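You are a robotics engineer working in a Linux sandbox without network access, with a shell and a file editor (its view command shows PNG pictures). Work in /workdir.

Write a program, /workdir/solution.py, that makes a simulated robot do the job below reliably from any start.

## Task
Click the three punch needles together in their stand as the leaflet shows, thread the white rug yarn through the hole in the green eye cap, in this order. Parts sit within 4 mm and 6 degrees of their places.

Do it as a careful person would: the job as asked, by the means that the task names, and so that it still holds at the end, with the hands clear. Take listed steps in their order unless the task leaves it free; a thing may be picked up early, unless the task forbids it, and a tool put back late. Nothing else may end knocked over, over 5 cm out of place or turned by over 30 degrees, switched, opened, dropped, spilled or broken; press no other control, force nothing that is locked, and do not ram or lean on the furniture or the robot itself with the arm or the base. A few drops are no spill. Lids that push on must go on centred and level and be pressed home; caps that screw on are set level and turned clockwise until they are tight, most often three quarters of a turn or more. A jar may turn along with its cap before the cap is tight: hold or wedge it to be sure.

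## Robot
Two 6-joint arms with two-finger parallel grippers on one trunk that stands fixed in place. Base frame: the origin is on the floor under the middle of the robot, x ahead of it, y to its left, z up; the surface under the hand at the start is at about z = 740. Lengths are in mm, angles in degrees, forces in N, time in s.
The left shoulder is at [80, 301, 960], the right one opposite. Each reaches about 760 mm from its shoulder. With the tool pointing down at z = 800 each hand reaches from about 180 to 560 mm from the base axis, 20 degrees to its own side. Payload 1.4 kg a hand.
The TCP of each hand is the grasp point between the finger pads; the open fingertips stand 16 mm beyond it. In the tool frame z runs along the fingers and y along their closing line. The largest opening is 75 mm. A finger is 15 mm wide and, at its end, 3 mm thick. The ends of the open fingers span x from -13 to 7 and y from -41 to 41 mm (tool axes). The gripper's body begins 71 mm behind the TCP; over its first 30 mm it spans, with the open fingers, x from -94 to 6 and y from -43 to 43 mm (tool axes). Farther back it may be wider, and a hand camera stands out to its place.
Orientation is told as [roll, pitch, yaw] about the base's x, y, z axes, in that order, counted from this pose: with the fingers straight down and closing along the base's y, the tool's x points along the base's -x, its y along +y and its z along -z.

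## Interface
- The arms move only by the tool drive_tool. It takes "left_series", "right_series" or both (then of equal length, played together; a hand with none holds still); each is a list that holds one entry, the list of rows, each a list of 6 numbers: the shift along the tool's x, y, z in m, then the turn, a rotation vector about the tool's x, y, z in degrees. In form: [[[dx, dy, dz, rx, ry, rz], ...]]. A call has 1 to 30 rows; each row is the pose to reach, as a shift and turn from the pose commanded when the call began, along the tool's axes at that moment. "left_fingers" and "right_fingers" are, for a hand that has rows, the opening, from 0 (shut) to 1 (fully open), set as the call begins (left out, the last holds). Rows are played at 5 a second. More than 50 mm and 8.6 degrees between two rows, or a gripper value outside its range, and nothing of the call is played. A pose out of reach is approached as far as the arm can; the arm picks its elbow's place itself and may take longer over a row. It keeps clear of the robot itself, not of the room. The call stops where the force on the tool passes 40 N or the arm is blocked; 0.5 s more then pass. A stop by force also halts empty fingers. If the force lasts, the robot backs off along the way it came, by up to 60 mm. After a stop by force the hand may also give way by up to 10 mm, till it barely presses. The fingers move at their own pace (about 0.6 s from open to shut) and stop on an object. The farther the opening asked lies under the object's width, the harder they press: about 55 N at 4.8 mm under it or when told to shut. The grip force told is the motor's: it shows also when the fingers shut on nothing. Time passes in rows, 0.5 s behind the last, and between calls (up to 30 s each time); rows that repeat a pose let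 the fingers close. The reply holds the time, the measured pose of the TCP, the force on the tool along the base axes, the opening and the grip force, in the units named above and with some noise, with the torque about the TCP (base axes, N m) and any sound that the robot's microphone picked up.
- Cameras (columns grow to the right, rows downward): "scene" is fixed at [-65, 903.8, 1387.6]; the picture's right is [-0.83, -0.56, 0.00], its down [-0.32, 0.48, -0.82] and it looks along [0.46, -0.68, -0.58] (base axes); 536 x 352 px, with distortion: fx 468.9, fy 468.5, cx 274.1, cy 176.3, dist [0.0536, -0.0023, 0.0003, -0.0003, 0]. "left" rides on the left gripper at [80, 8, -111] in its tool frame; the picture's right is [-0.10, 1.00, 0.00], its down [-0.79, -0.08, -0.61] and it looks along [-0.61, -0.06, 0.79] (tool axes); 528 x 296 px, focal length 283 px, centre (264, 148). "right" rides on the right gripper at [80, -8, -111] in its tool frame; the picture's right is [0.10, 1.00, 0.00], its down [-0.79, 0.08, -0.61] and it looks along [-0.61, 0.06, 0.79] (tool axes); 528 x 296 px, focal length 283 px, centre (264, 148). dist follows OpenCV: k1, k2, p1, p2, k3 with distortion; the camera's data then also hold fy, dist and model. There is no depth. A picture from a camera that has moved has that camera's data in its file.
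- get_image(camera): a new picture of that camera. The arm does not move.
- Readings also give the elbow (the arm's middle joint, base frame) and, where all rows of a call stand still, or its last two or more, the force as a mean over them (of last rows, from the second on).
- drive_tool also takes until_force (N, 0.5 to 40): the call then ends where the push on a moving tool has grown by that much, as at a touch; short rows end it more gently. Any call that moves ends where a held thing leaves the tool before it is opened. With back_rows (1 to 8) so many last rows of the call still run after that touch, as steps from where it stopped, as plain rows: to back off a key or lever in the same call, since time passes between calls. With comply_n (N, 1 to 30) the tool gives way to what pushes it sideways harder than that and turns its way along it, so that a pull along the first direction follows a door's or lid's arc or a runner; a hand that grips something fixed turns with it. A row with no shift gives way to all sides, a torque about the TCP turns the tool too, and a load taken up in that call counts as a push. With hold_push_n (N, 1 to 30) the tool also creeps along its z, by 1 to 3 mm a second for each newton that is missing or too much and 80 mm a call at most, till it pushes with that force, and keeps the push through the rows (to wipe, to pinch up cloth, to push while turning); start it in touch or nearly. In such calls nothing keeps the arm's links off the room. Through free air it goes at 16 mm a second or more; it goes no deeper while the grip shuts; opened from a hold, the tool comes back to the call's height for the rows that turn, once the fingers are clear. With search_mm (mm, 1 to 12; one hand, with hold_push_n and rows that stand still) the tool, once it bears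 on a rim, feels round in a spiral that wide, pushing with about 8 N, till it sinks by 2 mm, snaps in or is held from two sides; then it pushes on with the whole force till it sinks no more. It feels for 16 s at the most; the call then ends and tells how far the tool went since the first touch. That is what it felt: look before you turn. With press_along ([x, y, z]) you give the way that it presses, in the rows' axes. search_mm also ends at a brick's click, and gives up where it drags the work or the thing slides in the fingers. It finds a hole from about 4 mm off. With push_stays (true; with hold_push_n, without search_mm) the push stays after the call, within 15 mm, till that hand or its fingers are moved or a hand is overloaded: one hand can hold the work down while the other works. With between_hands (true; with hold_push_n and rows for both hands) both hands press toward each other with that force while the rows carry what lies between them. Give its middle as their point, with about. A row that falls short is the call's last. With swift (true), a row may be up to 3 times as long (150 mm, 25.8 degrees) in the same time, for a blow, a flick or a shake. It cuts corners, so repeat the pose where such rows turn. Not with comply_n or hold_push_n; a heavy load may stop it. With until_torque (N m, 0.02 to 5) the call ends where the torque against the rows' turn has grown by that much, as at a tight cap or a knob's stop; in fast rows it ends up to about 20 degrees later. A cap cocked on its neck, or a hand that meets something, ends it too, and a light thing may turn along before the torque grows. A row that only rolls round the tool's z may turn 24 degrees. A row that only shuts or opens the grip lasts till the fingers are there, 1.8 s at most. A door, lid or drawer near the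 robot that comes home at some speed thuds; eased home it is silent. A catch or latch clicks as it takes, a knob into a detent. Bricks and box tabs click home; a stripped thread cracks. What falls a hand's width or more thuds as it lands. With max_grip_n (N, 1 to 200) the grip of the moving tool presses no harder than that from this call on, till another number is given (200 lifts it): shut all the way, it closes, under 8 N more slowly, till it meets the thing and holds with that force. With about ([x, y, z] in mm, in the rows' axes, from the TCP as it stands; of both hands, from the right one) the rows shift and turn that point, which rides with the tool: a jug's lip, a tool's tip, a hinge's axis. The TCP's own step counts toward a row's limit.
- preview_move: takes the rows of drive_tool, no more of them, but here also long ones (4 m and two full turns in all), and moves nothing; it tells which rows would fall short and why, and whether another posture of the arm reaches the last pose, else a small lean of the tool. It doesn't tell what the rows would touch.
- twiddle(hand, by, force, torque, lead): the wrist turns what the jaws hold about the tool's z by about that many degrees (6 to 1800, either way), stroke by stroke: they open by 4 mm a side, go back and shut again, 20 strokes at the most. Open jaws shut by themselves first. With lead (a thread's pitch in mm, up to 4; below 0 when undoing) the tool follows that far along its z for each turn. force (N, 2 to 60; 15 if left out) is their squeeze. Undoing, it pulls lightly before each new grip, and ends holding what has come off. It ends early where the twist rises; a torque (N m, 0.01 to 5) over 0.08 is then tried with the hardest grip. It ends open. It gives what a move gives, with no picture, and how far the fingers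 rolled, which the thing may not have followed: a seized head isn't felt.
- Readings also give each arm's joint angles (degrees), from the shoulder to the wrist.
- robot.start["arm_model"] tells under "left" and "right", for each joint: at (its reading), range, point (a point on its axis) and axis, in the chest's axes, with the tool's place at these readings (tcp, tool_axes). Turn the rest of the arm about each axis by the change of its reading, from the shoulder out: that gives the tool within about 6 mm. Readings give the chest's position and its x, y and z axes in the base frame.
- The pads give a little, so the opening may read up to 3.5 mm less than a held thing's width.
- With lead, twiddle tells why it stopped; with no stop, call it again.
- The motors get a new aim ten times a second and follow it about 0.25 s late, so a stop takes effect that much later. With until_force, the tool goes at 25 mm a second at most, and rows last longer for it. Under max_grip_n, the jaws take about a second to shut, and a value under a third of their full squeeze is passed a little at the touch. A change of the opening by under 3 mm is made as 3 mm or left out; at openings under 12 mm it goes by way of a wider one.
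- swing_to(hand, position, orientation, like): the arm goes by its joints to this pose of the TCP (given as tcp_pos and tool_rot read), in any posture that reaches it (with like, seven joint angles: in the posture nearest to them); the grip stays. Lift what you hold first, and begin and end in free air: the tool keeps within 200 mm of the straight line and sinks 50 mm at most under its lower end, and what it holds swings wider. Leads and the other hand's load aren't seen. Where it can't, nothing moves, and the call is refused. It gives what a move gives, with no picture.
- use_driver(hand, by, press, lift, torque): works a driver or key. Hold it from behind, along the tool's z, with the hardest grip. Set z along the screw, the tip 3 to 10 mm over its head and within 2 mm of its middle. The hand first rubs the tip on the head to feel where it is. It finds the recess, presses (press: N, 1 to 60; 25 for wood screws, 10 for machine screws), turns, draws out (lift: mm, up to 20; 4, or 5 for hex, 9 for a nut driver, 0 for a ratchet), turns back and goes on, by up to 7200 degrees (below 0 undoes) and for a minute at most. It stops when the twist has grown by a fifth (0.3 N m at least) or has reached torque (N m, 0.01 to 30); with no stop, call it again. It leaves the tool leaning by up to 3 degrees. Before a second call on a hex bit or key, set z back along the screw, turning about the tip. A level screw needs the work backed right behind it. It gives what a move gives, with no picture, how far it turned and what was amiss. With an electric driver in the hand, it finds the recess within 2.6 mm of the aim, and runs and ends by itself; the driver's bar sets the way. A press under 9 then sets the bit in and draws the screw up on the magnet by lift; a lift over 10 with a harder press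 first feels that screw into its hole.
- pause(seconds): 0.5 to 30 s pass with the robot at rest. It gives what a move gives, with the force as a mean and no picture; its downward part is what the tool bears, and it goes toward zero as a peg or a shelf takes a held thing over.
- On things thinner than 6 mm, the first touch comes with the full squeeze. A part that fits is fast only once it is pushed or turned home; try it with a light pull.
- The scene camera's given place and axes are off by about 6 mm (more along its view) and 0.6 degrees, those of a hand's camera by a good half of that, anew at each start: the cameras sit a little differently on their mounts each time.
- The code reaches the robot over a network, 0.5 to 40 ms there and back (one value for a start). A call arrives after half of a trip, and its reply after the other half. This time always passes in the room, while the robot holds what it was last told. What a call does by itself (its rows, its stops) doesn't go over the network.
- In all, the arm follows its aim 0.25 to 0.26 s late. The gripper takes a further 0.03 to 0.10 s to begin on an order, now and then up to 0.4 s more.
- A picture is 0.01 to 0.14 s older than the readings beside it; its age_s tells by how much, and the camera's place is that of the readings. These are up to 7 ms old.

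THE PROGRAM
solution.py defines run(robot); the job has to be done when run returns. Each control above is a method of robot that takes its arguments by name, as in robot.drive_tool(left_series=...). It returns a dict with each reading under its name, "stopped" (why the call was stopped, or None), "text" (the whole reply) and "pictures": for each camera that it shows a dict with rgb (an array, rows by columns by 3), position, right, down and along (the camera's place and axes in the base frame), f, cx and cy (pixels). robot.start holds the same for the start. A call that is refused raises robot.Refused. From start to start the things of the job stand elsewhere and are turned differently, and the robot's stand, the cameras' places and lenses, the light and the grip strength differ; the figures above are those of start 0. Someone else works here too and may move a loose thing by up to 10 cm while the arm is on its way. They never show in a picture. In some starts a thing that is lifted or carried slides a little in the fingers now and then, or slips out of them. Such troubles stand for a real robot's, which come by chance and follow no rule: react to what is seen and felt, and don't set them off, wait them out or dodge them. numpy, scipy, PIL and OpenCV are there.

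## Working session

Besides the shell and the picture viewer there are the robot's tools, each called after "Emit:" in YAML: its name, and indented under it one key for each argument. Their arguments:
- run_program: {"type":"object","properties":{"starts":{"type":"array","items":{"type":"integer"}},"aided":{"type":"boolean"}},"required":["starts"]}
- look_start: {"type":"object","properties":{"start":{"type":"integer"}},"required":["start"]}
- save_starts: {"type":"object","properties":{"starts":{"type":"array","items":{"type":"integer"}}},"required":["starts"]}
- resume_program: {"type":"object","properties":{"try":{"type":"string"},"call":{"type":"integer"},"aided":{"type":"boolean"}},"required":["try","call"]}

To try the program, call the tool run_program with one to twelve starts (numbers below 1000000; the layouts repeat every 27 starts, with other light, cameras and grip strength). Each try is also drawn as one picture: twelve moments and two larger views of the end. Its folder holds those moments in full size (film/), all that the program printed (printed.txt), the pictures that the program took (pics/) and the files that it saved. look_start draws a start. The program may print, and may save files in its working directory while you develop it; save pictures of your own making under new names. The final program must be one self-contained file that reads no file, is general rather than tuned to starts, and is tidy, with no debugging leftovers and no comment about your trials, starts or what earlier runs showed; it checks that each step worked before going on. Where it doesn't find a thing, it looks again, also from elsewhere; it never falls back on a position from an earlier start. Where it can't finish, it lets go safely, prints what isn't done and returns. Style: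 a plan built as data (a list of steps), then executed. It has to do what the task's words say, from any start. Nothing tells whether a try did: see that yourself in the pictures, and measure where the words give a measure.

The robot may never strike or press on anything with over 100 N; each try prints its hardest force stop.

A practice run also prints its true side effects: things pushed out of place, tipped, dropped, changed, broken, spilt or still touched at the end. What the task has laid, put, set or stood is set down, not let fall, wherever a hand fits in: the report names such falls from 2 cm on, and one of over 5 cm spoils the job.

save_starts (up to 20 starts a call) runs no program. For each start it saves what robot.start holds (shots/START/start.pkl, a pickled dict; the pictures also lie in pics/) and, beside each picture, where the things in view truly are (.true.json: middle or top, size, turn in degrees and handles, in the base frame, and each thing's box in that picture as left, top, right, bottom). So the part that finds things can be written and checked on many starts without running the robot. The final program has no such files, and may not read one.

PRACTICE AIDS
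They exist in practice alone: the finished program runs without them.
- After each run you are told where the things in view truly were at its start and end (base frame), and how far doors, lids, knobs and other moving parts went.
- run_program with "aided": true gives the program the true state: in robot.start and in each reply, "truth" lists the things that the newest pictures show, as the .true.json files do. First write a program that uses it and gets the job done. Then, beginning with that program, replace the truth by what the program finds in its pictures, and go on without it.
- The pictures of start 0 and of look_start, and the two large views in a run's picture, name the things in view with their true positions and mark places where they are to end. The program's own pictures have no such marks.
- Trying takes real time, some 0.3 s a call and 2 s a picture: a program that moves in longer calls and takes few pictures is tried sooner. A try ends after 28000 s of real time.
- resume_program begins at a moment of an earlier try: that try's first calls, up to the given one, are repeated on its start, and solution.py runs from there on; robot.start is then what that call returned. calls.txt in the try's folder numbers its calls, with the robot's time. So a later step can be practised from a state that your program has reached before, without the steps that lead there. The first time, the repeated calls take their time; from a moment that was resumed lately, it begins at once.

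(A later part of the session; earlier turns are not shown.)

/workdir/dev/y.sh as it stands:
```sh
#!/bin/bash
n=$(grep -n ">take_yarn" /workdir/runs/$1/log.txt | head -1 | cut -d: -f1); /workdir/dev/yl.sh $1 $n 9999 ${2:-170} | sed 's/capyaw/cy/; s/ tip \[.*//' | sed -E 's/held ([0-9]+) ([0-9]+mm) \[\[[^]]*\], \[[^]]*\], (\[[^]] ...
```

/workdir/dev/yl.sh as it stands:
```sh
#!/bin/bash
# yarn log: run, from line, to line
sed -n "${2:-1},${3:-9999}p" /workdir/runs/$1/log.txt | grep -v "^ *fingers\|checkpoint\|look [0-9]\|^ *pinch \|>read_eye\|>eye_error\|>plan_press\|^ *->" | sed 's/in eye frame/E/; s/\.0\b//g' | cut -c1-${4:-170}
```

```bash
cd /workdir && cat dev/t_push.py dev/t_tip.py; dev/y.sh 041_start122 | head -120
```

```text
from looks import *
import re,ast
def attempts(d):
    L=open(f'/workdir/runs/{d}/log.txt').read().split('\n');f=False;out=[];hand=None
    for l in L:
        if '>feed_yarn' in l: f=True;pre=None
        if re.search('>draw_yarn|>recover|>lay_yarn',l): f=False
        if not f: continue
        if m:=re.match(r' *feed (\w+)',l): hand=m[1]
        if m:=re.match(r' *held (\d+) (\d+)mm (\[\[.*?\]\]) in eye frame (\[\[.*?\]\])',l):
            e=np.array(ast.literal_eval(m[4]));h=np.array(ast.literal_eval(m[3]))
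            if abs(e[0,0])>30: pre=(int(m[1]),h,e)
            elif pre: out.append((hand,*pre,int(m[1]),e));pre=None
    return out
for d in sys.argv[1:]:
    A=attempts(d)
    if not A: continue
    R=list(records(d));ims=[i for i,r in enumerate(R) if r[0]=='get_image']
    LK={}
    want={a[1]+1 for a in A}
    for k,n,cell,p,T in looks(d):
        if k in want: LK[k]=(cell,p)
    for hand,k,h,e,k2,e2 in A:
        cell,p=LK[k+1]
        # the call of that picture
        i=[i for i in ims if hand+'_joint angles' in R[i-1][2] and np.abs(np.delete(R[i-1][2][hand+'_joint angles'],2)-p.postures[hand]).max()<0.45][0]
        j=i-1
        while R[j][0]!='get_image': j-=1
        print(d,k,hand,'q',p.postures[hand].round(),'after',e2.round().tolist())
        E=inverse(eye_of(cell));slack=np.zeros(6);prev=None
        for c in range(j-12,i):
            n,kw,r=R[c]
            if n!='drive_tool' or hand+'_series' not in kw: continue
            told=pose(told_rotation(r[hand+'_tool_rot']),r[hand+'_tcp_pos']);m=np.delete(r[hand+'_joint angles'],2);x=solve_joints(hand,told);m=x if np.all(np.abs(x-m)<.6) else m
            if prev is not None: slack=np.clip(slack+m-prev,-PLAY,PLAY)
            prev=m
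            if c>j:
                T=E@cell.belief.tool(hand,m-slack)
                print('    ',c,np.shape(kw[hand+'_series'])[1],'tip',carry(T,h[-1]).round(1),'root',carry(T,h[0]).round(1),'f',np.round(r.get(hand+'_mean force') or r[hand+'_ft_force']))
import re,ast,sys,glob,numpy as np
for d in sorted(glob.glob('/workdir/runs/03[5-9]_*')+glob.glob('/workdir/runs/04*')):
    try: L=open(d+'/log.txt').read().split('\n')
    except: continue
    f=False;last=None
    for l in L:
        if '>feed_yarn' in l: f=True;pre=None
        if re.search('>draw_yarn|>recover|>lay_yarn',l): f=False
        if not f: continue
        if m:=re.match(r' *feed (\w+) (\S+) (.*)',l): fd=m[1]+m[3]
        if m:=re.match(r' *held (\d+) (\d+)mm (\[\[.*?\]\]) in eye frame (\[\[.*?\]\]) capyaw (\S+) tip \[(.*)\]',l):
            e=np.array(ast.literal_eval(m[4]));a=np.radians(float(m[5]));t=np.array(m[6].split(),float)
            t=np.array([np.cos(a)*t[0]+np.sin(a)*t[1],-np.sin(a)*t[0]+np.cos(a)*t[1],t[2]-6.5])
            if t[0]*e[1,0]<0: t[:2]*=-1
            if abs(e[0,0])>30: print(d.split('/')[-1],m[1],fd,m[2],'err',(e[1]-t).round())
>take_yarn [call 909]
   feed left 0.18 ('in', 87)
   feed right 0.29 ('out', 82)
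   yarn end [ 585. -228.  742.] dir -24 len 486
  >pinch_yarn right out38 side1 [29. 16. -2.] s0.41 [call 914]
     held 251 36mm [18.7, 30.5, 21.6] E [[-41.3, -346.2, -109.5], [-54.3, -379, -108.3]] cy 1
     held 253 36mm [32.7, 14.6, 25.5] E [[-30.7, -335.9, -98.6], [-22.2, -370.3, -97.9]] cy 1
>feed_yarn [call 940]
   feed right 0 None
  >lay_yarn [call 940]
PRINT Could not push the yarn into the green eye: the yarn does not go into the eye
>take_yarn [call 948]
   feed left 0.11 ('in', 80)
   feed right 0.24 ('out', 76)
   yarn end [368. -30. 742.] dir 169 len 159
  >pinch_yarn right out38 side1 [ 0.  0. -0.] s1.00 [call 951]
     held 257 40mm [45.7, 6.7, 14] E [[-187.2, -167.6, -113.7], [-224.9, -155.9, -113.6]] cy 1
     held 259 40mm [45.5, 7.1, 14] E [[-188.6, -184.1, -105.6], [-226.1, -171.9, -105.6]] cy 1
>feed_yarn [call 977]
   feed right 0.31 ('out', 89)
   held 264 38mm [43.8, -0.7, 14.8] E [[-56.7, 1.5, 13.1], [-20.1, 0.7, 7.6]] cy 1
  >push_in [call 986]
   held 268 46mm [18.1, 25.7, 39] E [[-5.5, -2.3, 2.4], [0.2, 21.8, -24.9]] cy 0
   feed right 0.24 ('out', 83)
   held 274 38mm [36.6, 6.6, 36.4] E [[-54.8, -1.6, 5.8], [-27, 20.1, -6.4]] cy 1
   feed right 0.23 ('out', 85)
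   held 279 40mm [36.8, 12.4, 34.8] E [[-53.6, -10.2, 12.3], [-19.3, -3.3, -1.8]] cy 1
   feed right 0.17 ('out', 87)
   held 284 38mm [36, 10.4, 36.4] E [[-55, -10.2, 11.8], [-20, 0.8, 5]] cy 1
  >push_in [call 1035]
   held 288 36mm [14.9, 31.6, 15.1] E [[-6.3, -3.5, 4], [4.7, -8.2, -27.5]] cy 1
   feed right 0.24 ('out', 84)
   held 294 16mm [17, 11.7, 12.7] E [[-54.8, -10.3, 8.5], [-45.2, -17.3, -1.9]] cy 1
   held 296 0mm [6.7, -0, 14] E [[-55.1, -11.2, 8.5], [-55.1, -11.2, 8.5]] cy 1
   held 298 0mm [6.7, -0, 14] E [[-55.1, -11.2, 8.5], [-55.1, -11.2, 8.5]] cy 1
  >lay_yarn [call 1072]
PRINT Could not push the yarn into the green eye: the yarn does not go into the eye
>take_yarn [call 1082]
   feed left 0.23 ('in', 88)
   feed right 0.26 ('out', 86)
   yarn end [429.  36. 742.] dir -168 len 51
  >pinch_yarn right out38 side1 [ 10. -20.   1.] s0.53 [call 1087]
     held 303 68mm [58.5, 2.6, -5.1] E [[-126.5, -81, -112.8], [-172.9, -100.7, -112.6]] cy 1
     held 305 66mm [59.5, 7.2, -5.5] E [[-123.2, -97.3, -105.9], [-172.6, -113, -105.5]] cy 1
  >lay_yarn [call 1113]
   yarn end [410. -20. 742.] dir -166 len 42
  >pinch_yarn right out32 side1 [ 7. -4. -1.] s0.75 [call 1121]
     held 309 30mm [33.2, 13.4, 12.1] E [[-154.9, -142, -110.1], [-180, -128.5, -109.8]] cy 1
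     held 311 30mm [33.2, 13.5, 12.1] E [[-155.1, -158.7, -101.7], [-180.2, -145, -101.3]] cy 1
>feed_yarn [call 1149]
   feed right 0.12 ('out', 88)
   held 316 30mm [32.5, 10.5, 15.6] E [[-46, 0.9, 12.1], [-20.3, 2.2, 3.2]] cy 1
  >push_in [call 1159]
   held 320 28mm [29.6, 9.6, 23] E [[-3.8, 3.1, 1.7], [19.4, 10.8, -4.8]] cy 1
>draw_yarn [call 1176]
  >hand_over [call 1176]
     take left 0.26 [16. 11. -3.]
    >take_end left [call 1176]
    >leave_yarn right [call 1184]
     pull left 91 [ 88.   1. -44.]
    >leave_yarn left [call 1190]
  >hanging_end [call 1194]
     through 326 None cy 0
     through 330 None cy 0
     through 331 None cy 0
     through 335 None cy 0
     through 336 None cy 0
PRINT Could not draw the yarn through the green eye: the yarn is not in the eye
>take_yarn [call 1229]
   feed left 0.23 ('in', 86)
   feed right 0.26 ('out', 78)
   yarn end [683. 157. 742.] dir 82 len 90
  >pinch_yarn left out38 side1 [ 14. -22.  -3.] s0.38 [call 1255]
     held 348 50mm [56.8, -4, -6.9] E [[-76.1, -92.9, -115], [-96.9, -48, -114.5]] cy 0
     held 350 52mm [58.1, -8.8, -7.4] E [[-64.2, -84, -104.5], [-90.3, -39.6, -104.2]] cy 0
  >lay_yarn [call 1277]
   yarn end [461.  40. 742.] dir 145 len 183
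  >pinch_yarn right out38 side1 [-22. -19.  -3.] s0.42 [call 1292]
     held 355 68mm [61, 30.2, -5.5] E [[-101.9, -111.9, -111.7], [-151.2, -76.2, -109.8]] cy 0
     held 357 68mm [56.7, 38.5, -4] E [[-107.1, -129.5, -107.2], [-150.8, -86, -104.8]] cy 0
  >lay_yarn [call 1317]
  >pinch_yarn left out38 side1 [ 5. -9. -1.] s0.85 [call 1403]
     held 391 68mm [26.3, 51.1, 10.8] E [[-148.3, -106.4, -113.9], [-115, -64.1, -113.4]] cy 0
     held 393 68mm [34.4, 53.9, 9.6] E [[-160.2, -114.4, -106.2], [-129, -63.8, -105.5]] cy 0
  >lay_yarn [call 1428]
   yarn end [643. 202. 742.] dir 89 len 39
  >pinch_yarn left out38 side1 [-30. -10.   1.] s0.55 [call 1445]
     held 400 68mm [-6.4, 18.5, 16.1] E [[-132.6, 68.3, -111.2], [-115, 85.9, -111.5]] cy 0
     held 402 58mm [-1.3, 7.3, 15.2] E [[-132.5, 84.9, -103.3], [-120.8, 91.6, -103.5]] cy 0
  >lay_yarn [call 1468]
PRINT Could not take the end of the yarn: the end of the yarn cannot be taken
```

```bash
cd /workdir && grep -n "^def \|^class \|^[A-Z_]* *[,=]" src/p1* src/p2* src/p4* src/p8_* src/p9* src/pa* | sed 's/^src\///; s/_[a-z_]*\.py//' | cut -c1-170
```

```text
p1:3:TABLE = 740.0
p1:4:UP = np.array([0.0, 0.0, 1.0])
p1:5:HANDS = ("left", "right")
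p1:6:SIDE = {"left": 1, "right": -1}
p1:7:OTHER = {"left": "right", "right": "left"}
p1:8:TOOL_DOWN = np.diag([-1.0, 1.0, -1.0])
p1:9:JOINT_LOW = np.array([-148.0, -88, 2, -88, 2, -118])
p1:10:JOINT_HIGH = np.array([173.0, 118, 175, 88, 178, 118])
p1:11:UPPER_ARM, FOREARM, WRIST_DROP = 264.0, np.array([245.0, 0, 60]), 74.0
p1:12:WRIST_TO_TCP = np.array([44.0, 0, 166.3])
p1:15:def unit(v):
p1:20:def norm(v):
p1:24:def wrap(angle, period=360.0):
p1:28:def about(axis, degrees):
p1:40:def turn(rotvec):
p1:48:def turn_of(R):
p1:53:def turn_onto(a, b):
p1:60:def angle_between(a, b):
p1:64:def heading(degrees):
p1:69:def bearing(v):
p1:73:def frame_along(axis):
p1:80:def pose(R, p):
p1:87:def rot(T):
p1:91:def pos(T):
p1:95:def spin(R, v):
p1:99:def inverse(T):
p1:104:def carry(T, points):
p1:112:def shifted(T, v):
p1:116:def rolled(place, degrees):
p1:120:def nudge(v):
p1:126:def offset_of(reference, T):
p1:132:def both_ways(*values):
p1:136:def at(x=0.0, y=0.0, z=0.0):
p1:140:def blend(A, B, fractions):
p1:146:def told_rotation(roll_pitch_yaw):
p1:150:def arm_base(hand):
p1:154:def arm_chain(hand, q):
p1:167:def forward(hand, q):
p1:171:def jacobian(hand, q):
p1:178:def weight_torques(hand, q):
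p1:191:def solve_joints(hand, T):
p1:211:def joint_room(q):
p2:4:class Box:
p2:23:class Rod:
p2:38:class Lathe:
p2:54:FINGER_SECTIONS = (  # z, least and greatest x, thickness
p2:59:def gripper_balls(hand, gap):
p2:73:def link_balls(hand, q):
p2:82:def arm_shapes(hand, q, tool, gap):
p2:91:def finger_boxes(tool, gap):
p2:99:TRUNK = [Box(at(z=817), np.array([320.0, 870, 66])), Rod(np.array([-45.0, 0, 850]), np.array([-45.0, 0, 1600]), 35),
p2:103:def clearance(points, radii, obstacles, reach=60.0):
p2:116:def body_room(hand, q, balls):
p4:3:STAND_SIZE = np.array([240.0, 90.0, 46.0])
p4:4:STAND_TOP = TABLE + STAND_SIZE[2]
p4:5:BLOCK_SIZE = np.array([160.0, 48.0, 40.0])
p4:6:HOLES = {"red": (-75.0, 8.0), "blue": (0.0, 8.0), "green": (75.0, 8.0)}
p4:7:NEEDLE = {"red": 27.0, "blue": 31.0, "green": 34.0}
p4:8:KINDS = ("point", "handle", "cap")
p4:9:EYE_CENTRE, EYE_RADIUS = 13.0, 5.5
p4:10:EYED = "green cap"
p4:14:class Thing:
p4:41:def make_part(kind, colour):
p4:56:PARTS = {part.name: part for part in (make_part(kind, colour) for kind in KINDS for colour in COLOURS)}
p4:57:STAND = Thing("stand", "stand", "", [Drum(colour, 0, 0, radius, "disc", HOLES[colour], bare=bare) for colour in COLOURS
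p4:59:THINGS = {"stand": STAND, **PARTS}
p4:62:def part_balls(part, place):
p4:76:def eye_roll(picture, place, colour):
p8:3:PLAN_STEP, PLAN_CORNER = 2.5, np.array([180.0, -520.0])
p8:4:PLAN = np.stack(np.meshgrid(np.arange(PLAN_CORNER[0], 960, PLAN_STEP), np.arange(PLAN_CORNER[1], 760, PLAN_STEP)), -1)
p8:5:INLAND = np.all((PLAN > [280, -300]) & (PLAN < [760, 590]), -1)  # clear of the edges of the table
p8:6:REST_SIZE, PEG_TOP, PEG_SPACING = np.array([160.0, 60.0, 10.0]), 21.0, 50.0
p8:7:SKEIN_SIZE = np.array([147.0, 78.0, 70.0])
p8:8:LEAFLET_WIDTH, LEAFLET_LENGTH, LEAFLET_LEAN = 420.0, 328.0, 36.0
p8:11:def plan_points(height):
p8:15:def in_plan(picture, image, height, shapes=()):
p8:26:def paleness(picture):
p8:34:def pale_plan(pictures, height):
p8:44:def edge_plan(pictures, height, shapes):
p8:57:def polish(score, start, sizes, rng):
p8:66:def match_plan(maps, points, weights, yaws, rng, allowed=True):
p8:87:def spot_leaflet(pictures, rng):
p8:96:def leaflet_shapes(foot):
p8:102:def mark_border(cell, spots):
p8:109:def spot_board(pictures, size, dotted, shapes, rng):
p8:125:def spot_skein(pictures, shapes, rng):
p8:137:def spot_block(pictures, shapes, rng):
p8:141:def spot_furniture(cell, pictures):
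p8:3:WORK_AREA = np.array(list(itertools.product(np.arange(230.0, 800, 30), np.arange(-430.0, 700, 30), [TABLE])))
p8:6:def view_worth(cameras, points, gap, boxes):
p8:17:def sweep(cell, points, wants, count, distances=(280, 400), hands=HANDS, together=False, boxes=()):
p8:43:def search(cell, points, count):
p8:52:def searches(cell, near):
p8:66:def fit_mount(pictures, guess, doubt):
p8:83:def spot_stand(picture):
p8:101:def true_area(picture, spot, pixels):
p8:107:def level(place, height):
p8:112:def resting_poses(part):
p8:123:def colour_match(part, places, pictures):
p8:140:def likely_poses(part, picture, pixel, pictures, rng):
p8:162:def on_work_area(cell, spot):
p8:168:def spot_parts(cell, pictures, names):
p8:205:def refine_part(part, guess, pictures, shapes):
p8:212:def lying(part, spots, bearings):
p8:218:def resting(part, place, tolerance=3.0):
p8:227:def calibrate(cell, pictures):
p8:270:def take_survey(cell):
p8:288:def survey(cell):
p8:293:def find_stand(cell):
p8:316:def find_block(cell):
p8:326:def note_parts(cell, pictures, name):
p8:341:def from_elsewhere(picture, target):
p8:346:def confirm_part(cell, name):
p8:358:def locate(cell, name):
p9:3:FINGER_TIP = np.array([[5.6, 0, 15], [-8.1, 0, 15]])
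p9:4:CLEAR, HOVER = 22.0, 50.0  # so far up the fingers are off a lying part, and so far they wait over it
p9:5:ROLLS = np.arange(0.0, 360, 10)
p9:6:SHOVE, RUN_UP = 36.0, 12.0  # how far a thing may be pushed, and from how far the fingers set out to it
p9:10:class Grip:
p9:25:PAD = (-1.3, 0, 10)
p9:26:GRIPS = {"point": Grip(15.5, 34, (-1.3, 0, 10.5), 0, -5, 6.1, both_ways(0, 15, 30, 45, 50, 55, 60, 65, 75, 90)),
p9:29:PRESS_GRIPS = {"handle": Grip(23, 44, (-1.3, 0, 9), 35, 15, 20, both_ways(0, 10, 20, 30, 40, 50, 60)),
p9:31:SPARE_GRIPS = {
p9:39:SEATED = {"point": 7, "handle": 52, "cap": 44.5}  # height of a part's origin over that of what it sits on
p9:42:def hold_for(grip, pitch):
p9:51:def as_gripped(place, grip, roll):
p9:57:def support_of(name):
p9:62:def seat_on_support(name):
p9:67:def seat_of(cell, name):
p9:74:def ease(cell, hand, stations, opening, loose, firm=()):
p9:98:def raised(tools, height):
p9:104:def from_above(tools):
p9:109:class Grasp:
p9:117:def seat_options(cell, hand, name, hold):
p9:124:def pick_options(cell, hand, name, places, hold, opening, lean=30):
p9:132:def seat_table(cell, name):
p9:142:def pick_grasps(cell, name, shift=np.zeros(3)):
p9:159:def best_score(grasps):
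p9:163:def both(first, second):
p9:168:def best_direct(grasps, table):
p9:176:def free_spots(cell, count, room, skip=()):
p9:183:def relay_places(cell, name, table, count=900):
p9:199:def plan_laying(cell, hand, name, hold, roll, places, scores):
p9:209:def plan_relay(cell, name, grasps, rated):
p9:221:class Shove:
p9:229:def plan_shove(cell, hand, name, shape, push, count=100000):
p9:248:def plan_press(cell, name):
pa:3:PRESS_FORCES = (5, 9, 12, 15, 17, 19, 21, 24, 27, 30, 30)
pa:4:EASY_ENOUGH = 0.22
pa:5:SLIDING = (3.5, 0.1, 3.5, 0.3, 9, 0)  # mm and degrees by which a part may shift in the fingers
pa:8:def read_eye(cell, name, hands=HANDS):
pa:18:def tally(pictures, name):
pa:23:def seen_in_place(cell, name):
pa:35:def check_place(cell, name):
pa:43:def close_on(cell, name, grasp):
pa:70:def let_go(cell, hand, opening):
pa:77:def check_hold(cell, name):
pa:86:def pick(cell, name, grasp):
pa:98:def sink(arm, target, point, down_to):
pa:108:def lay_down(cell, name, place):
pa:125:def bring_watcher(cell, hand, spot, lowered):
pa:137:def seat(cell, name, grasp):
pa:191:def make_handy(cell, name, colours):
pa:212:def found_on_seat(cell, name):
pa:222:def check_support(cell, name):
pa:228:def shove(cell, way):
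pa:242:def best_shove(cell, name, shape, gains):
pa:249:def block_pushes(cell):
pa:262:def shove_block(cell, name, present):
pa:279:def shove_part(cell, name, present):
pa:294:def get_at(cell, name):
pa:308:def take_to_seat(cell, name):
pa:328:def set_in_place(cell, name):
pa:334:def click(cell, name):
pa:355:def eye_error(cell, name):
pa:368:def square_eye(cell, name):
```

```bash
cd /workdir && sed -n '/^def turn_onto/,/^def /p' src/p1*; sed -n '/^def ease/,/^def /p;/^def both/,/^def /p;/^def free_spots/,/^def /p;/^def let_go/,/^def /p' src/p9* src/pa*; sed -n '/^def read_eye/,/^def /p;/^def eye_error/,/^def /p;/^def square_eye/,$p' src/p9* src/pa* src/p8_s*; cat dev/t_ends.py dev/t_find4.py dev/t_find7.py
```

```text
def turn_onto(a, b):
    """The shortest rotation that takes direction a to direction b."""
    a, b = unit(a), unit(b)
    axis = np.cross(a, b)
    return turn(unit(axis) * math.degrees(math.atan2(norm(axis), a @ b)))


def angle_between(a, b):
def ease(cell, hand, stations, opening, loose, firm=()):
    """From 0 (impossible) to 1, how easily a tool passes through each series of poses (station, series, 4, 4).

    It may come close to the firm shapes, whose places are well known, and keeps farther off the loose ones.
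    """
    if not stations.size:
        return np.zeros(0)
    q = cell.arms[hand].joints_for(stations)
    score = np.clip(joint_room(q).min(0) / 16 - 0.1, 0, 1) * (np.abs(np.diff(q, axis=0)).max((0, 2)) < 30)
    for bump in cell.arms[hand].bumps:
        offsets = offset_of(bump, stations)
        score /= 1 + 9 * ((norm(offsets[..., :3]) < 35) & (norm(offsets[..., 3:]) < 22)).any(0)
    balls = gripper_balls(hand, opening)
    wanted = np.concatenate([np.clip(2.4 - 0.08 * balls[:, 2], 1.2, 10), np.full(12, 20)])
    for postures in q:
        if (live := score > 0).any():
            rooms = cell.rooms(hand, postures[live], firm, balls, 21) / wanted
            score[live] = np.minimum(score[live], 1.4 * rooms.min(-1) - 0.4)
        if (live := score > 0).any():
            rooms = clearance(*cell.arm_balls(hand, postures[live], balls), loose, 26) / (wanted + 5)
            score[live] = np.minimum(score[live], rooms.min(-1) + 0.1)
    return np.maximum(score, 0)


def raised(tools, height):
def both(first, second):
    """The ease of doing two things."""
    return np.minimum(first, second) + 0.2 * first * second


def best_direct(grasps, table):
def free_spots(cell, count, room, skip=()):
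    """Random spots on the table, among the things of the job, with so much room round them."""
    low, high = cell.span
    spots = np.column_stack([cell.rng.uniform(low[:2], high[:2], (count, 2)), np.full(count, TABLE + 8)])
    return spots[clearance(spots, 0, cell.shapes(skip), room + 1) > room]


def relay_places(cell, name, table, count=900):
def let_go(cell, hand, opening):
    """Open a hand and lift it clear."""
    arm = cell.arms[hand]
    arm.set_fingers(opening)
    arm.slide(*from_above(arm.tool)[1:])


def check_hold(cell, name):
def read_eye(cell, name, hands=HANDS):
    """Look at a cap from above and turn its frame along the hole of its eye."""
    target = carry(cell.place(name), EYE_CENTRE * UP)
    picture = cell.view(target, (0, 40), hands, lambda sights: 1 / (1 + (angle_between(sights, -UP) / 12) ** 2))
    if name not in picture.found:
        return False
    cell.belief.roll(name, eye_roll(picture, cell.place(name), PARTS[name].colour))
    return True


def tally(pictures, name):
def eye_error(cell, name):
    """By how many degrees a cap's eye is turned from standing across the stand, as the middle one of three looks."""
    errors = []
    for _ in range(5):
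        if len(errors) < 3 and read_eye(cell, name):
            errors.append(bearing(rot(cell.place(name))[:, 0]) - bearing(rot(cell.place("stand"))[:, 0]))
    if not errors:
        check_place(cell, name)
        raise Trouble(f"the eye of the {name} cannot be made out")
    cell.belief.put(name, seat_on_support(name), (0.2, 0.2, 0.2, 0.3, 0.3, 0.01), support_of(name))
    return wrap(errors[0] + np.median(wrap(np.subtract(errors, errors[0]), 180)), 180)


def square_eye(cell, name):
def square_eye(cell, name):
    """Turn a needle by its cap until the eye stands as the leaflet shows it."""
    grip = PRESS_GRIPS["cap"]
    for allowed in (2.2, 2.2, 2.4, 2.6, 2.8, 3, 3.2, 3.5):
        error = eye_error(cell, name)
        if abs(error) < allowed:
            return
        grasp = plan_press(cell, name)
        arm = cell.arms[grasp.hand]
        close_on(cell, name, grasp)
        pivot = at(*carry(arm.tool, grip.pad))
        turns = np.linspace(0, -np.clip(error, -20, 20), 2 + int(min(abs(error), 20) / 5))[1:]
        for goal in rolled(pivot, turns) @ inverse(pivot) @ arm.tool:
            arm.creep(goal, grip.pad, rows=4)
        let_go(cell, grasp.hand, grip.opening)
    raise Trouble(f"the eye of the {name} does not come square")
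# ---------------------------------------------------------------- surveying the table

WORK_AREA = np.array(list(itertools.product(np.arange(230.0, 800, 30), np.arange(-430.0, 700, 30), [TABLE])))


def view_worth(cameras, points, gap, boxes):
    """How well each camera pose would show each point past some boxes and fingers with a gap, from 0 to 1."""
    local = carry(inverse(cameras), points)
    across, down = (np.moveaxis(local[..., :2] / np.maximum(local[..., 2:], 1), -1, 0))
    clear = (np.abs(across) < 0.88) & (down > -0.48) & (down < np.minimum(np.abs(np.abs(across) - gap / 290) - 0.18, 0.3))
    for box in boxes:
        clear &= ~box.hides(pos(cameras), points)
    steep = (pos(cameras)[:, None, 2] - points[:, 2]) / norm(local)
    return clear * np.clip(380 / norm(local), 0, 1) ** 2 * np.clip(2.2 * steep - 0.9, 0, 1)


def sweep(cell, points, wants, count, distances=(280, 400), hands=HANDS, together=False, boxes=()):
    """Take pictures from the postures that best show the wanted points, bit by bit or all together."""
    options = [cell.viewpoints(hand, points, distances, (0, 45), 8000, cell.shapes() + cell.parked_shapes(OTHER[hand]))
               for hand in hands]
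    owner = np.repeat(hands, [len(q) for q, _ in options])
    q, cameras = (np.concatenate(part) for part in zip(*options))
    gap, chosen = max(cell.arms[hand].gap for hand in hands), []
    worth = np.vstack([view_worth(some, points, gap, boxes) for some in np.array_split(cameras, 20)], dtype=np.float32)
    if together:
        worth *= np.mean(worth > 0, 1, keepdims=True) ** 6
    for _ in range(min(count, len(q))):
        apart = [np.minimum(1, 0.3 + norm(q[:, 3:] - q[k, 3:]) / 90) * (norm(pos(cameras) - pos(cameras[k])) > 60)
                 for k in chosen]
        chosen.append(np.argmax(worth @ wants * np.min(apart + [np.ones(len(q))], 0)))
        wants *= 1 - 0.6 * worth[chosen[-1]]
    pictures = []
    for hand in sorted(set(owner[chosen]), key=lambda hand: -norm(cell.arms[hand].q - PARK)):
        cell.park(OTHER[hand])
        own = [k for k in chosen if owner[k] == hand]
        while own:
            own.sort(key=lambda k: -norm(q[k] - cell.arms[hand].q))
            cell.go(str(hand), q[own.pop()])
            pictures.append(cell.look(str(hand)))
    return pictures


def search(cell, points, count):
    """Pictures of some points on the table, past what stands about and with the fingers shut."""
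    for hand in HANDS:
        if cell.arms[hand].opening:
            cell.park(hand)
            cell.arms[hand].set_fingers(0)
    return sweep(cell, points, np.ones(len(points)), count, (220, 380), boxes=cell.boxes())


def searches(cell, near):
    """Ever more pictures: round a place, if there is one, then behind what stands about, then of the whole table."""
    spots = plan_points(TABLE + 4)[::6, ::6].reshape(-1, 3)
    gaps = np.min([box.distance(spots) for box in cell.boxes()], 0)
    nooks = spots[(gaps > 4) & (gaps < 34)]
    areas = [(nooks[nooks[:, 0] > np.median(nooks[:, 0])], 7), (WORK_AREA, 12), (nooks, 10), (WORK_AREA, 12)]
    if near is not None and (around := (norm((spots - near)[:, :2]) < 135) & (gaps > 4)).any():
        areas.insert(0, (spots[around], 5))
    pictures = []
    for points, count in areas:
        pictures = pictures[-12:] + search(cell, points, count)
        yield pictures


def fit_mount(pictures, guess, doubt):
    """Where a camera sits on its gripper, from the outline of the fingers; the guess is good to about doubt."""
    told = [picture.place for picture in pictures]
    for picture in pictures:
        picture.place, picture.screens = np.eye(4), []
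    seams = {round(picture.gap): finger_seam(picture.gap) for picture in pictures}

    def trace(place, span):
        return [Edges(picture, place, [seams[round(picture.gap)]], span) for picture in pictures]

    tool, _ = fit_outline(trace, inverse(guess), information(*[doubt] * 3, 0.4, 0.4, 0.4) * len(pictures) / 2,
                          np.geomspace(4.5 * doubt, 2, 6))
    for picture, place in zip(pictures, told):
        picture.place = place
    return inverse(tool)


def spot_stand(picture):
    """The stand's sighting in a picture that shows all three rings, however far off the camera's place is."""
    rings, eye, best = [], pos(picture.place), None
    for colour in COLOURS:
        spots = [(picture.on_level(centre, STAND_TOP), area) for centre, area in picture.blobs(colour)]
        rings.append([spot for spot, area in spots if 300 < true_area(picture, spot, area) < 1500])
    for red, blue, green in itertools.product(*rings):
        if abs(norm(green - red) - 150) < 35 and norm((red + green) / 2 - blue) < 12:
            middle = eye + (blue - eye) * 150 / norm(green - red)
            guess = pose(about(2, bearing(green - red)), middle) @ at(y=-HOLES["blue"][1])
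            place, (edges,) = fit_outline(lambda place, span: [STAND.trace(picture, place, span)], guess,
                                          information(10, 10, 15, 5, 5, 5), (6, 5, 3, 2))
            sighting = Sighting(edges, place)
            if sighting.hits > max(70, 0.6 * sighting.looked) and (best is None or sighting.hits > best.hits):
                best = sighting
    return best


def true_area(picture, spot, pixels):
    """The area square to the line of sight of so many pixels at a spot."""
    local = picture.local(spot)
    return pixels * local[2] ** 3 / norm(local) / picture.f[0] ** 2


def level(place, height):
    """The upright pose nearest to a place, at a height."""
    return pose(about(2, bearing(rot(place)[:, 0])), [*pos(place)[:2], height])


def resting_poses(part):
    """The ways a part may stand, lie or lean on the table or hang on the point block."""
    tilts = {"point": (90, 76, 106), "handle": (93, 82, 103), "cap": (90, 135)}[part.kind]
    axes = [heading(h) * math.sin(math.radians(t)) + UP * math.cos(math.radians(t))
            for t in tilts for h in range(0, 360, 12 if part.kind != "cap" else 30)]
    poses = pose(frame_along(np.array(axes)), np.zeros(3))
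    poses[:, 2, 3] = TABLE - part.lowest(poses)
    heights = [-part.stages[0, 0]] + [BLOCK_SIZE[2] + 7] * (part.kind == "point")
    return np.array([*(at(z=TABLE + height) for height in heights), *poses])


def colour_match(part, places, pictures):
    """For each place, the matching less the mismatching area of the part's colours, and the area in view."""
    gain, area, views = np.zeros(len(places)), np.zeros(len(places)), 1e-9
    for picture in pictures:
        weight = min(1, 350 / norm(picture.local(pos(places[0])))) ** 2
        views += weight
        for drum in part.drums:
            points, areas = drum.patches()
            points, areas = carry(places, points), areas @ np.swapaxes(rot(places), -1, -2)
            facing = np.maximum(np.sum(areas * unit(pos(picture.place) - points), -1), 0) * weight
            facing *= picture.shows(points[0].mean(0))
            match = picture.sample(drum.colour, points) - (0.2 if drum.colour == "grey" else 0.4)
            gain += np.sum(facing * np.maximum(match, picture.sample("black", points) - 1.05), -1)
            area += facing.sum(-1)
    return gain / views, area / views


def likely_poses(part, picture, pixel, pictures, rng):
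    """Gain, area and place of the resting pose behind a pixel that best explains the colours, and of its reverse."""
    def match(places):
        gains, areas = colour_match(part, places, pictures)
        return gains - 40 * (part.kind == "cap") * (places[:, 2, 2] < 0.9), areas

    def polished(place):
        for size in (1.4, 1, 0.6, 0.35):
            jitter = rng.normal(size=(30, 3)) * size * (np.arange(30) > 0)[:, None]
            trials = pose(about(2, 6 * jitter[:, 2]) @ rot(place), pos(place) + jitter * [2.5, 2.5, 0])
            gains, areas = match(trials)
            place = trials[gains.argmax()]
        return gains.max(), areas[gains.argmax()], place

    places = resting_poses(part)
    places[:, :3, 3] = picture.on_level(np.tile(pixel, (len(places), 1)), places[:, 2, 3])
    results = [polished(places[k]) for k in np.argsort(-match(places)[0])[:1 if part.kind == "cap" else 3]]
    best = max(results, key=lambda result: result[0])
    pivot = at(*carry(best[2], part.middles()[0]))
    return [best] if best[2][2, 2] > 0.9 else [best, polished(rolled(pivot, 180) @ inverse(pivot) @ best[2])]


def on_work_area(cell, spot):
    """Whether a spot on the table is before the robot and not behind the leaflet."""
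    hidden = [shape.distance(spot) < -3 for shape in cell.furniture.get("leaflet", [])[1:]]
    return norm(WORK_AREA - spot).min() < 70 and not any(hidden)


def spot_parts(cell, pictures, names):
    """Search the pictures for loose parts; gives the place of each that is found."""
    taken = [name for name in cell.known() if name not in names]
    shapes = [THINGS[name].shape(cell.place(name)) for name in taken] + cell.screens()
    found = {}
    for colour in {PARTS[name].colour for name in names}:
        own = [THINGS[name].shape(cell.place(name)) for name in taken if THINGS[name].colour in (colour, "")]
        blobs = [(area, picture, centre) for picture in pictures for centre, area in picture.blobs(colour)]
        tried, offers = [], []
        for area, picture, centre in sorted(blobs, key=lambda blob: -blob[0]):
            spots = picture.on_level(np.tile(centre, (4, 1)), TABLE + np.array([9.0, 20, 34, 47]))
            if (not 90 < true_area(picture, spots[0], area) < 900 or norm(spots[0] - pos(picture.place)) > 750
                    or not on_work_area(cell, spots[0]) or any(norm(spots - spot).min() < 9 for spot in tried) or any(s.distance(spots).min() < 3 for s in own)):
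                continue
            views = [[view for view in pictures if view.shows(spot, 6)
                      and not hidden_by(shapes, pos(view.place), spot[None])[0]] for spot in spots]
            around = np.array([(0, 0, 0), *(4 * heading(np.arange(0, 360, 60)))])
            support = [np.mean([view.sample(colour, spot + around).max() for view in seen] or [0])
                       for spot, seen in zip(spots, views)]
            if max(support) < 0.55:
                continue
            k = int(np.argmax(np.array(support) - [0, 0.05, 0.1, 0.1]))
            tried.append(spots[k])
            near = sorted(views[k], key=lambda view: norm(view.local(spots[k])))[:5]
            fits = [(*fit, part) for part in PARTS.values() if part.colour == colour
                    for fit in likely_poses(part, picture, centre, near, cell.rng)]
            for gain, seen_area, guess, part in fits:
                if part.name in names and gain > max(0.75 * max(fit[0] for fit in fits), 0.12 * seen_area):
                    place, share = refine_part(part, guess, near, shapes)
                    offers.append((share + gain / seen_area, part.name, place, share))
        for _, name, place, share in sorted(offers, key=lambda offer: -offer[0]):
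            apart = all(norm(pos(place) - pos(other)) > 10 for other in found.values())
            if name not in found and share > 0.45 and apart:
                found[name] = place
    return found


def refine_part(part, guess, pictures, shapes):
    """Fit a part's outline in several pictures; gives its place and the share of its outline that is seen."""
    place, traced = fit_outline(lambda place, span: [part.trace(view, place, span, shapes) for view in pictures],
                                guess, information(3, 3, 3, 5, 5, 1), (4, 3, 2))
    return place, sum(edges.hits(place) for edges in traced) / max(20, sum(edges.looked for edges in traced))


def lying(part, spots, bearings):
    """Poses in which a part rests flat on the table: a cap upright, the others on their sides."""
    tilt, height = {"point": (90, 8), "handle": (92.5, 13), "cap": (0, 6.5)}[part.kind]
    return pose(about(2, bearings + 90) @ about(0, tilt), spots * [1, 1, 0] + (TABLE + height) * UP)


def resting(part, place, tolerance=3.0):
    """A place set onto the table where it nearly lies flat there, with the spread of its errors."""
    axis = rot(place)[:, 2]
    flat = lying(part, pos(place), bearing(axis))
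    if angle_between(axis, rot(flat)[:, 2]) < (30 if part.kind == "cap" else 5) and abs(flat[2, 3] - place[2, 3]) < tolerance:
        return flat, (3, 3, 0.05, 0.05, 0.05, 0.01) if part.kind == "cap" else (3, 0.1, 3, 0.4, 4, 0.01)
    return pose(frame_along(axis), pos(place)), (3, 3, 3, 4, 4, 0.01)


def calibrate(cell, pictures):
    """Find the stand, the furniture and the parts in the survey's pictures, and with them the errors of the arms.

    The first round lets the arms' own motion tell where their cameras sit; the second begins from there.
    """
    belief = cell.belief
    own = {hand: [picture for picture in pictures if picture.camera == hand] for hand in HANDS}
    for hand in HANDS:
        belief.mounts[hand] = fit_mount(own[hand], cell.told_mounts[hand], 3.3)
    belief.reset_arms(5.0)
    for picture in pictures:
        cell.situate(picture)
    views = [(picture, {"stand": sighting}) for picture in pictures if (sighting := spot_stand(picture))]
    if len({picture.camera for picture, _ in views}) < len(HANDS):
        raise Trouble("the stand is not in sight of both hands")
    stand = level(views[0][0].place @ views[0][1]["stand"].relative, STAND_TOP)
    belief.put("stand", stand, (60, 60, 0.2, 0.1, 0.1, 15))
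    belief.absorb(views, 1.5, 6)
    for first in (True, False):
        for picture in pictures:
            cell.situate(picture)
        cell.furniture = {"leaflet": leaflet_shapes(spot_leaflet(pictures, cell.rng))}
        for name, place in spot_parts(cell, pictures, list(PARTS)).items():
            belief.put(name, *resting(PARTS[name], place, 5))
        views = [(picture, cell.sightings(picture)[0]) for picture in pictures]
        for hand in () if first else HANDS:
            belief.mounts[hand] = fit_mount(own[hand], nudge(belief.error(hand, "flange")) @ belief.mounts[hand], 1.3)
        belief.reset_arms(5.0 * first)
        belief.put("stand", level(cell.place("stand"), STAND_TOP), (20, 20, 0.2, 0.1, 0.1, 5))
        for name in set(cell.known()) & set(PARTS):
            belief.loosen(name, np.where(np.diag(belief.cov)[belief.slots[name]] > 4, 8, 0))
        belief.absorb(views, 1.2, 6)
    for picture in pictures:
        cell.situate(picture)
    cell.furniture = spot_furniture(cell, pictures)
    cell.block_home = pos(cell.furniture["point block"][0].place)
    cell.yarn_map = YarnMap(cell, pictures)
    cell.yarn = next((end.line for end in cell.yarn_map.ends(cell)), None)
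    spots = [pos(cell.place(name)) for name in cell.known()] + [pos(shapes[0].place) for shapes in cell.furniture.values()]
    mark_border(cell, [*spots, *carry(cell.furniture["point block"][0].place, BLOCK_SIZE * [[-0.5], [0.5]])])
    cell.span = np.minimum(np.min(spots, 0) + [25, 0, 0], pos(stand) - [110, 200, 0]), np.minimum(np.max(spots, 0), 620)


def take_survey(cell):
    """Pictures of the whole table, and by each hand of the stand, with open and with shut fingers."""
    for hand in HANDS:
        cell.park(hand)
        cell.arms[hand].set_fingers(0)
    x, y, _ = WORK_AREA.T
    pictures = sweep(cell, WORK_AREA, np.where((x < 760) & (y > -350) & (y < 660), 1, 0.3), 14)
    seen = [(sighting.hits, picture.place @ sighting.relative) for picture in pictures if (sighting := spot_stand(picture))]
    if not seen:
        raise Trouble("the stand is not to be found")
    rings = STAND.middles()[::2, None] + 35 * heading(np.arange(0, 360, 60))
    rings = carry(max(seen, key=lambda pair: pair[0])[1], rings.reshape(-1, 3))
    for hand, opening in itertools.product(sorted(HANDS, key=lambda hand: hand != pictures[-1].camera), (0, FULL_GAP)):
        cell.arms[hand].set_fingers(opening)
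        pictures += sweep(cell, rings, np.ones(len(rings)), 2, (260, 450), (hand,), together=True)
    return pictures


def survey(cell):
    """Learn where everything is."""
    calibrate(cell, take_survey(cell))


def find_stand(cell):
    """Find the stand anew by its rings, with what stands in it, if the latest pictures have missed it."""
    if not cell.stand_misses:
        return
    last = cell.place("stand")
    with cell.supposing([Box(last, STAND_SIZE + [200, 200, 230])]):
        points = carry(last, cell.rng.uniform(-1, 1, (150, 3)) * [190, 130, 0])
        pictures = sweep(cell, points, np.ones(len(points)), 5, (300, 480))
    plans = [in_plan(picture, np.dstack([picture.likeness(colour) for colour in COLOURS]), STAND_TOP) for picture in pictures]
    maps = sum(image * weight[..., None] for image, weight in plans) / (0.02 + sum(weight for _, weight in plans))[..., None]
    ring = heading(np.arange(0, 360, 15))[:, :2]
    points = np.vstack([HOLES[colour] + radius * ring for colour in COLOURS for radius in (14, 23)])
    weights = np.repeat(np.kron(np.eye(3), [[1], [-0.6]]), len(ring), 0)
    place = match_plan(maps, points, lambda yaw: weights, bearing(rot(last)[:, 0]) + np.arange(-45, 46, 3), cell.rng)
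    cell.belief.put("stand", level(place, STAND_TOP), (3, 3, 0.2, 0.1, 0.1, 2))
    views = [(picture, cell.sightings(picture)[0]) for picture in pictures]
    if sum("stand" in found for _, found in views) < 2:
        cell.belief.put("stand", last, (3, 3, 0.2, 0.1, 0.1, 2))
        raise Trouble("the stand is not to be found")
    cell.belief.absorb(views, 1.0, 4)
    cell.stand_misses = 0


def find_block(cell):
    """Find the point block anew near where it is believed to be."""
    last = cell.furniture["point block"][0]
    points = carry(last.place, cell.rng.uniform(-1, 1, (80, 3)) * [95, 50, 0] + last.size[2] / 2 * UP)
    pictures = sweep(cell, points, np.ones(len(points)), 4, (240, 400), together=True)
    block = spot_block(pictures, [cell.shape("stand"), *cell.furniture["skein"], *cell.furniture["leaflet"]], cell.rng)
    if norm(pos(block.place) - pos(last.place)) < 40:
        cell.furniture["point block"] = [block]


def note_parts(cell, pictures, name):
    """Look for a part in pictures, along with any of its colour whose place is not known."""
    names = [other for other in PARTS if other == name or other not in cell.known()]
    found = spot_parts(cell, pictures, names)
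    for other, place in found.items():
        for mistaken in cell.known():
            if mistaken in PARTS and cell.parent(mistaken) is None and norm(pos(cell.place(mistaken)) - pos(place)) < 12:
                cell.forget(mistaken)
        cell.belief.put(other, *resting(PARTS[other], place))
    if found:
        cell.belief.absorb([(picture, cell.sightings(picture, list(found))[0]) for picture in pictures], 1.0, 4)
        mark_border(cell, [pos(place) for place in found.values()])
    return name in found


def from_elsewhere(picture, target):
    """A rating of lines of sight that likes those far from the one of a picture."""
    return lambda sights: np.minimum(angle_between(sights, target - pos(picture.place)) / 35, 1) ** 2


def confirm_part(cell, name):
    """Make a loose part out afresh in two close pictures, or forget it."""
    target = pos(cell.place(name))
    pictures = [cell.view(target, (0, 40))]
    pictures.append(cell.view(target, (0, 50), (pictures[0].camera,), from_elsewhere(pictures[0], target)))
    if note_parts(cell, pictures, name) and norm(pos(cell.place(name)) - target) < 45:
        return True
    if name in cell.known():
        cell.forget(name)
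    return False


def locate(cell, name):
    """Find a loose part: where it was, round there, or anywhere on the table."""
    if name in cell.known() and confirm_part(cell, name):
        return
    for pictures in searches(cell, cell.last_seen.get(name)):
        if note_parts(cell, pictures, name) and confirm_part(cell, name):
            return
    raise Trouble(f"the {name} is not to be found")
from looks import *
import re
ims=[]
for d in sys.argv[1:]:
    L=open(f'/workdir/runs/{d}/log.txt').read().split('\n');ev=[];last=None;end=None
    for i,l in enumerate(L):
        if m:=re.match(r' *look (\d+)',l): last=int(m[1])
        if m:=re.search(r'yarn end \[(.*?)\] dir (\S+)',l): end=(np.array(m[1].split(),float),float(m[2]),last)
        if m:=re.search(r'>pinch_yarn (\w+) out(\d+)',l):
            h=[re.search(r'held \d+ (\d+)mm',x) for x in L[i:i+14]];h=[x[1] for x in h if x][:2]
            if end: ev.append((*end,m[2],h))
            end=None
    want={e[2] for e in ev};LK={k:p for k,n,c,p,T in looks(d) if k in want}
    for e,dr,k,out,h in ev:
        p=LK[k];s=230/150;g=np.stack(np.meshgrid(np.arange(230),np.arange(230)),-1)/s-75
        c=e-25*heading(dr);P=c+np.dstack([-g[...,1],-g[...,0],0*g[...,0]]);u=p.project(P).astype(np.float32)
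        im=cv2.remap(p.rgb.clip(0,255).astype(np.uint8)[...,::-1],u[...,0],u[...,1],cv2.INTER_CUBIC);q=(c-e)
        cv2.circle(im,(int((q[1]+75)*s),int((q[0]+75)*s)),7,(0,0,255),1);cv2.putText(im,f'{d[-3:]} {k} o{out} {"/".join(h)}',(2,14),0,.5,(255,0,0),2);ims.append(im)
n=7;ims+=[0*ims[0]]*(-len(ims)%n)
cv2.imwrite('/workdir/v/m.png',np.vstack([np.hstack(ims[i:i+n]) for i in range(0,len(ims),n)]))
from t_find3 import *
def draw(c,M,tag,pics):
    L=M.layers();im=(np.dstack([L[...,0]+.25*L[...,2],L[...,0]+.2*L[...,1],L[...,0]+.3*L[...,1]])*255).clip(0,255).astype(np.uint8);boxes(c,im)
    E=M.ends(c)
    for k,e in list(enumerate(E))[:3][::-1]: cv2.circle(im,tuple(px(e.line[0])),6-k,[(0,0,255),(0,255,255),(0,255,0)][k],1)
    if E: cv2.polylines(im,[px(E[0].line)],False,(0,0,255),1)
    im=np.ascontiguousarray(im[20:330]);cv2.putText(im,tag,(3,18),0,.6,(0,0,255),2)
    print(tag,[(e.line[0,:2].round().tolist(),round(length_of(e.line)),round(float(e.bare),2),int(e.close),round(float(e.merit),1)) for e in E[:3]]);return im
def survey_case(d):
    c=ck(d);c.yarn_fold=None;pics=[]
    for x in Un(open(f'/workdir/runs/{d}/survey.pkl','rb')).load():
        p=Picture.__new__(Picture);p.__dict__.update(x);p.rgb=p.rgb.astype(np.float32);c.situate(p);pics.append(p)
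    return draw(c,YarnMap(c,pics),d[9:],pics)
if __name__=='__main__':
    from multiprocessing import Pool
    ds=[d.split('/')[-2] for d in sorted(glob.glob('/workdir/runs/03[58]_start*/survey.pkl'))]
    sheet(Pool(2).map(survey_case,ds,1),6)
from t_find4 import *
d='038_start37';c0=ck(d);c0.yarn_fold=None;pics=[]
for x in Un(open(f'/workdir/runs/{d}/survey.pkl','rb')).load():
    p=Picture.__new__(Picture);p.__dict__.update(x);p.rgb=p.rgb.astype(np.float32);c0.situate(p);pics.append(p)
M=YarnMap(c0,pics);a=draw(c0,M,d[9:],pics)
cv2.imwrite('/workdir/v/m.png',cv2.resize(a,None,fx=2,fy=2))
for e in M.ends(c0)[:10]: print(e.line[0].round(),e.line[-1].round(),round(length_of(e.line)),round(e.bare,2),round(e.merit,2))
print(pos(M.skein))
E=M.ends(c0);print(E[0].line[::3,:2].round().tolist());print(E[2].line[:40:3,:2].round().tolist())
```

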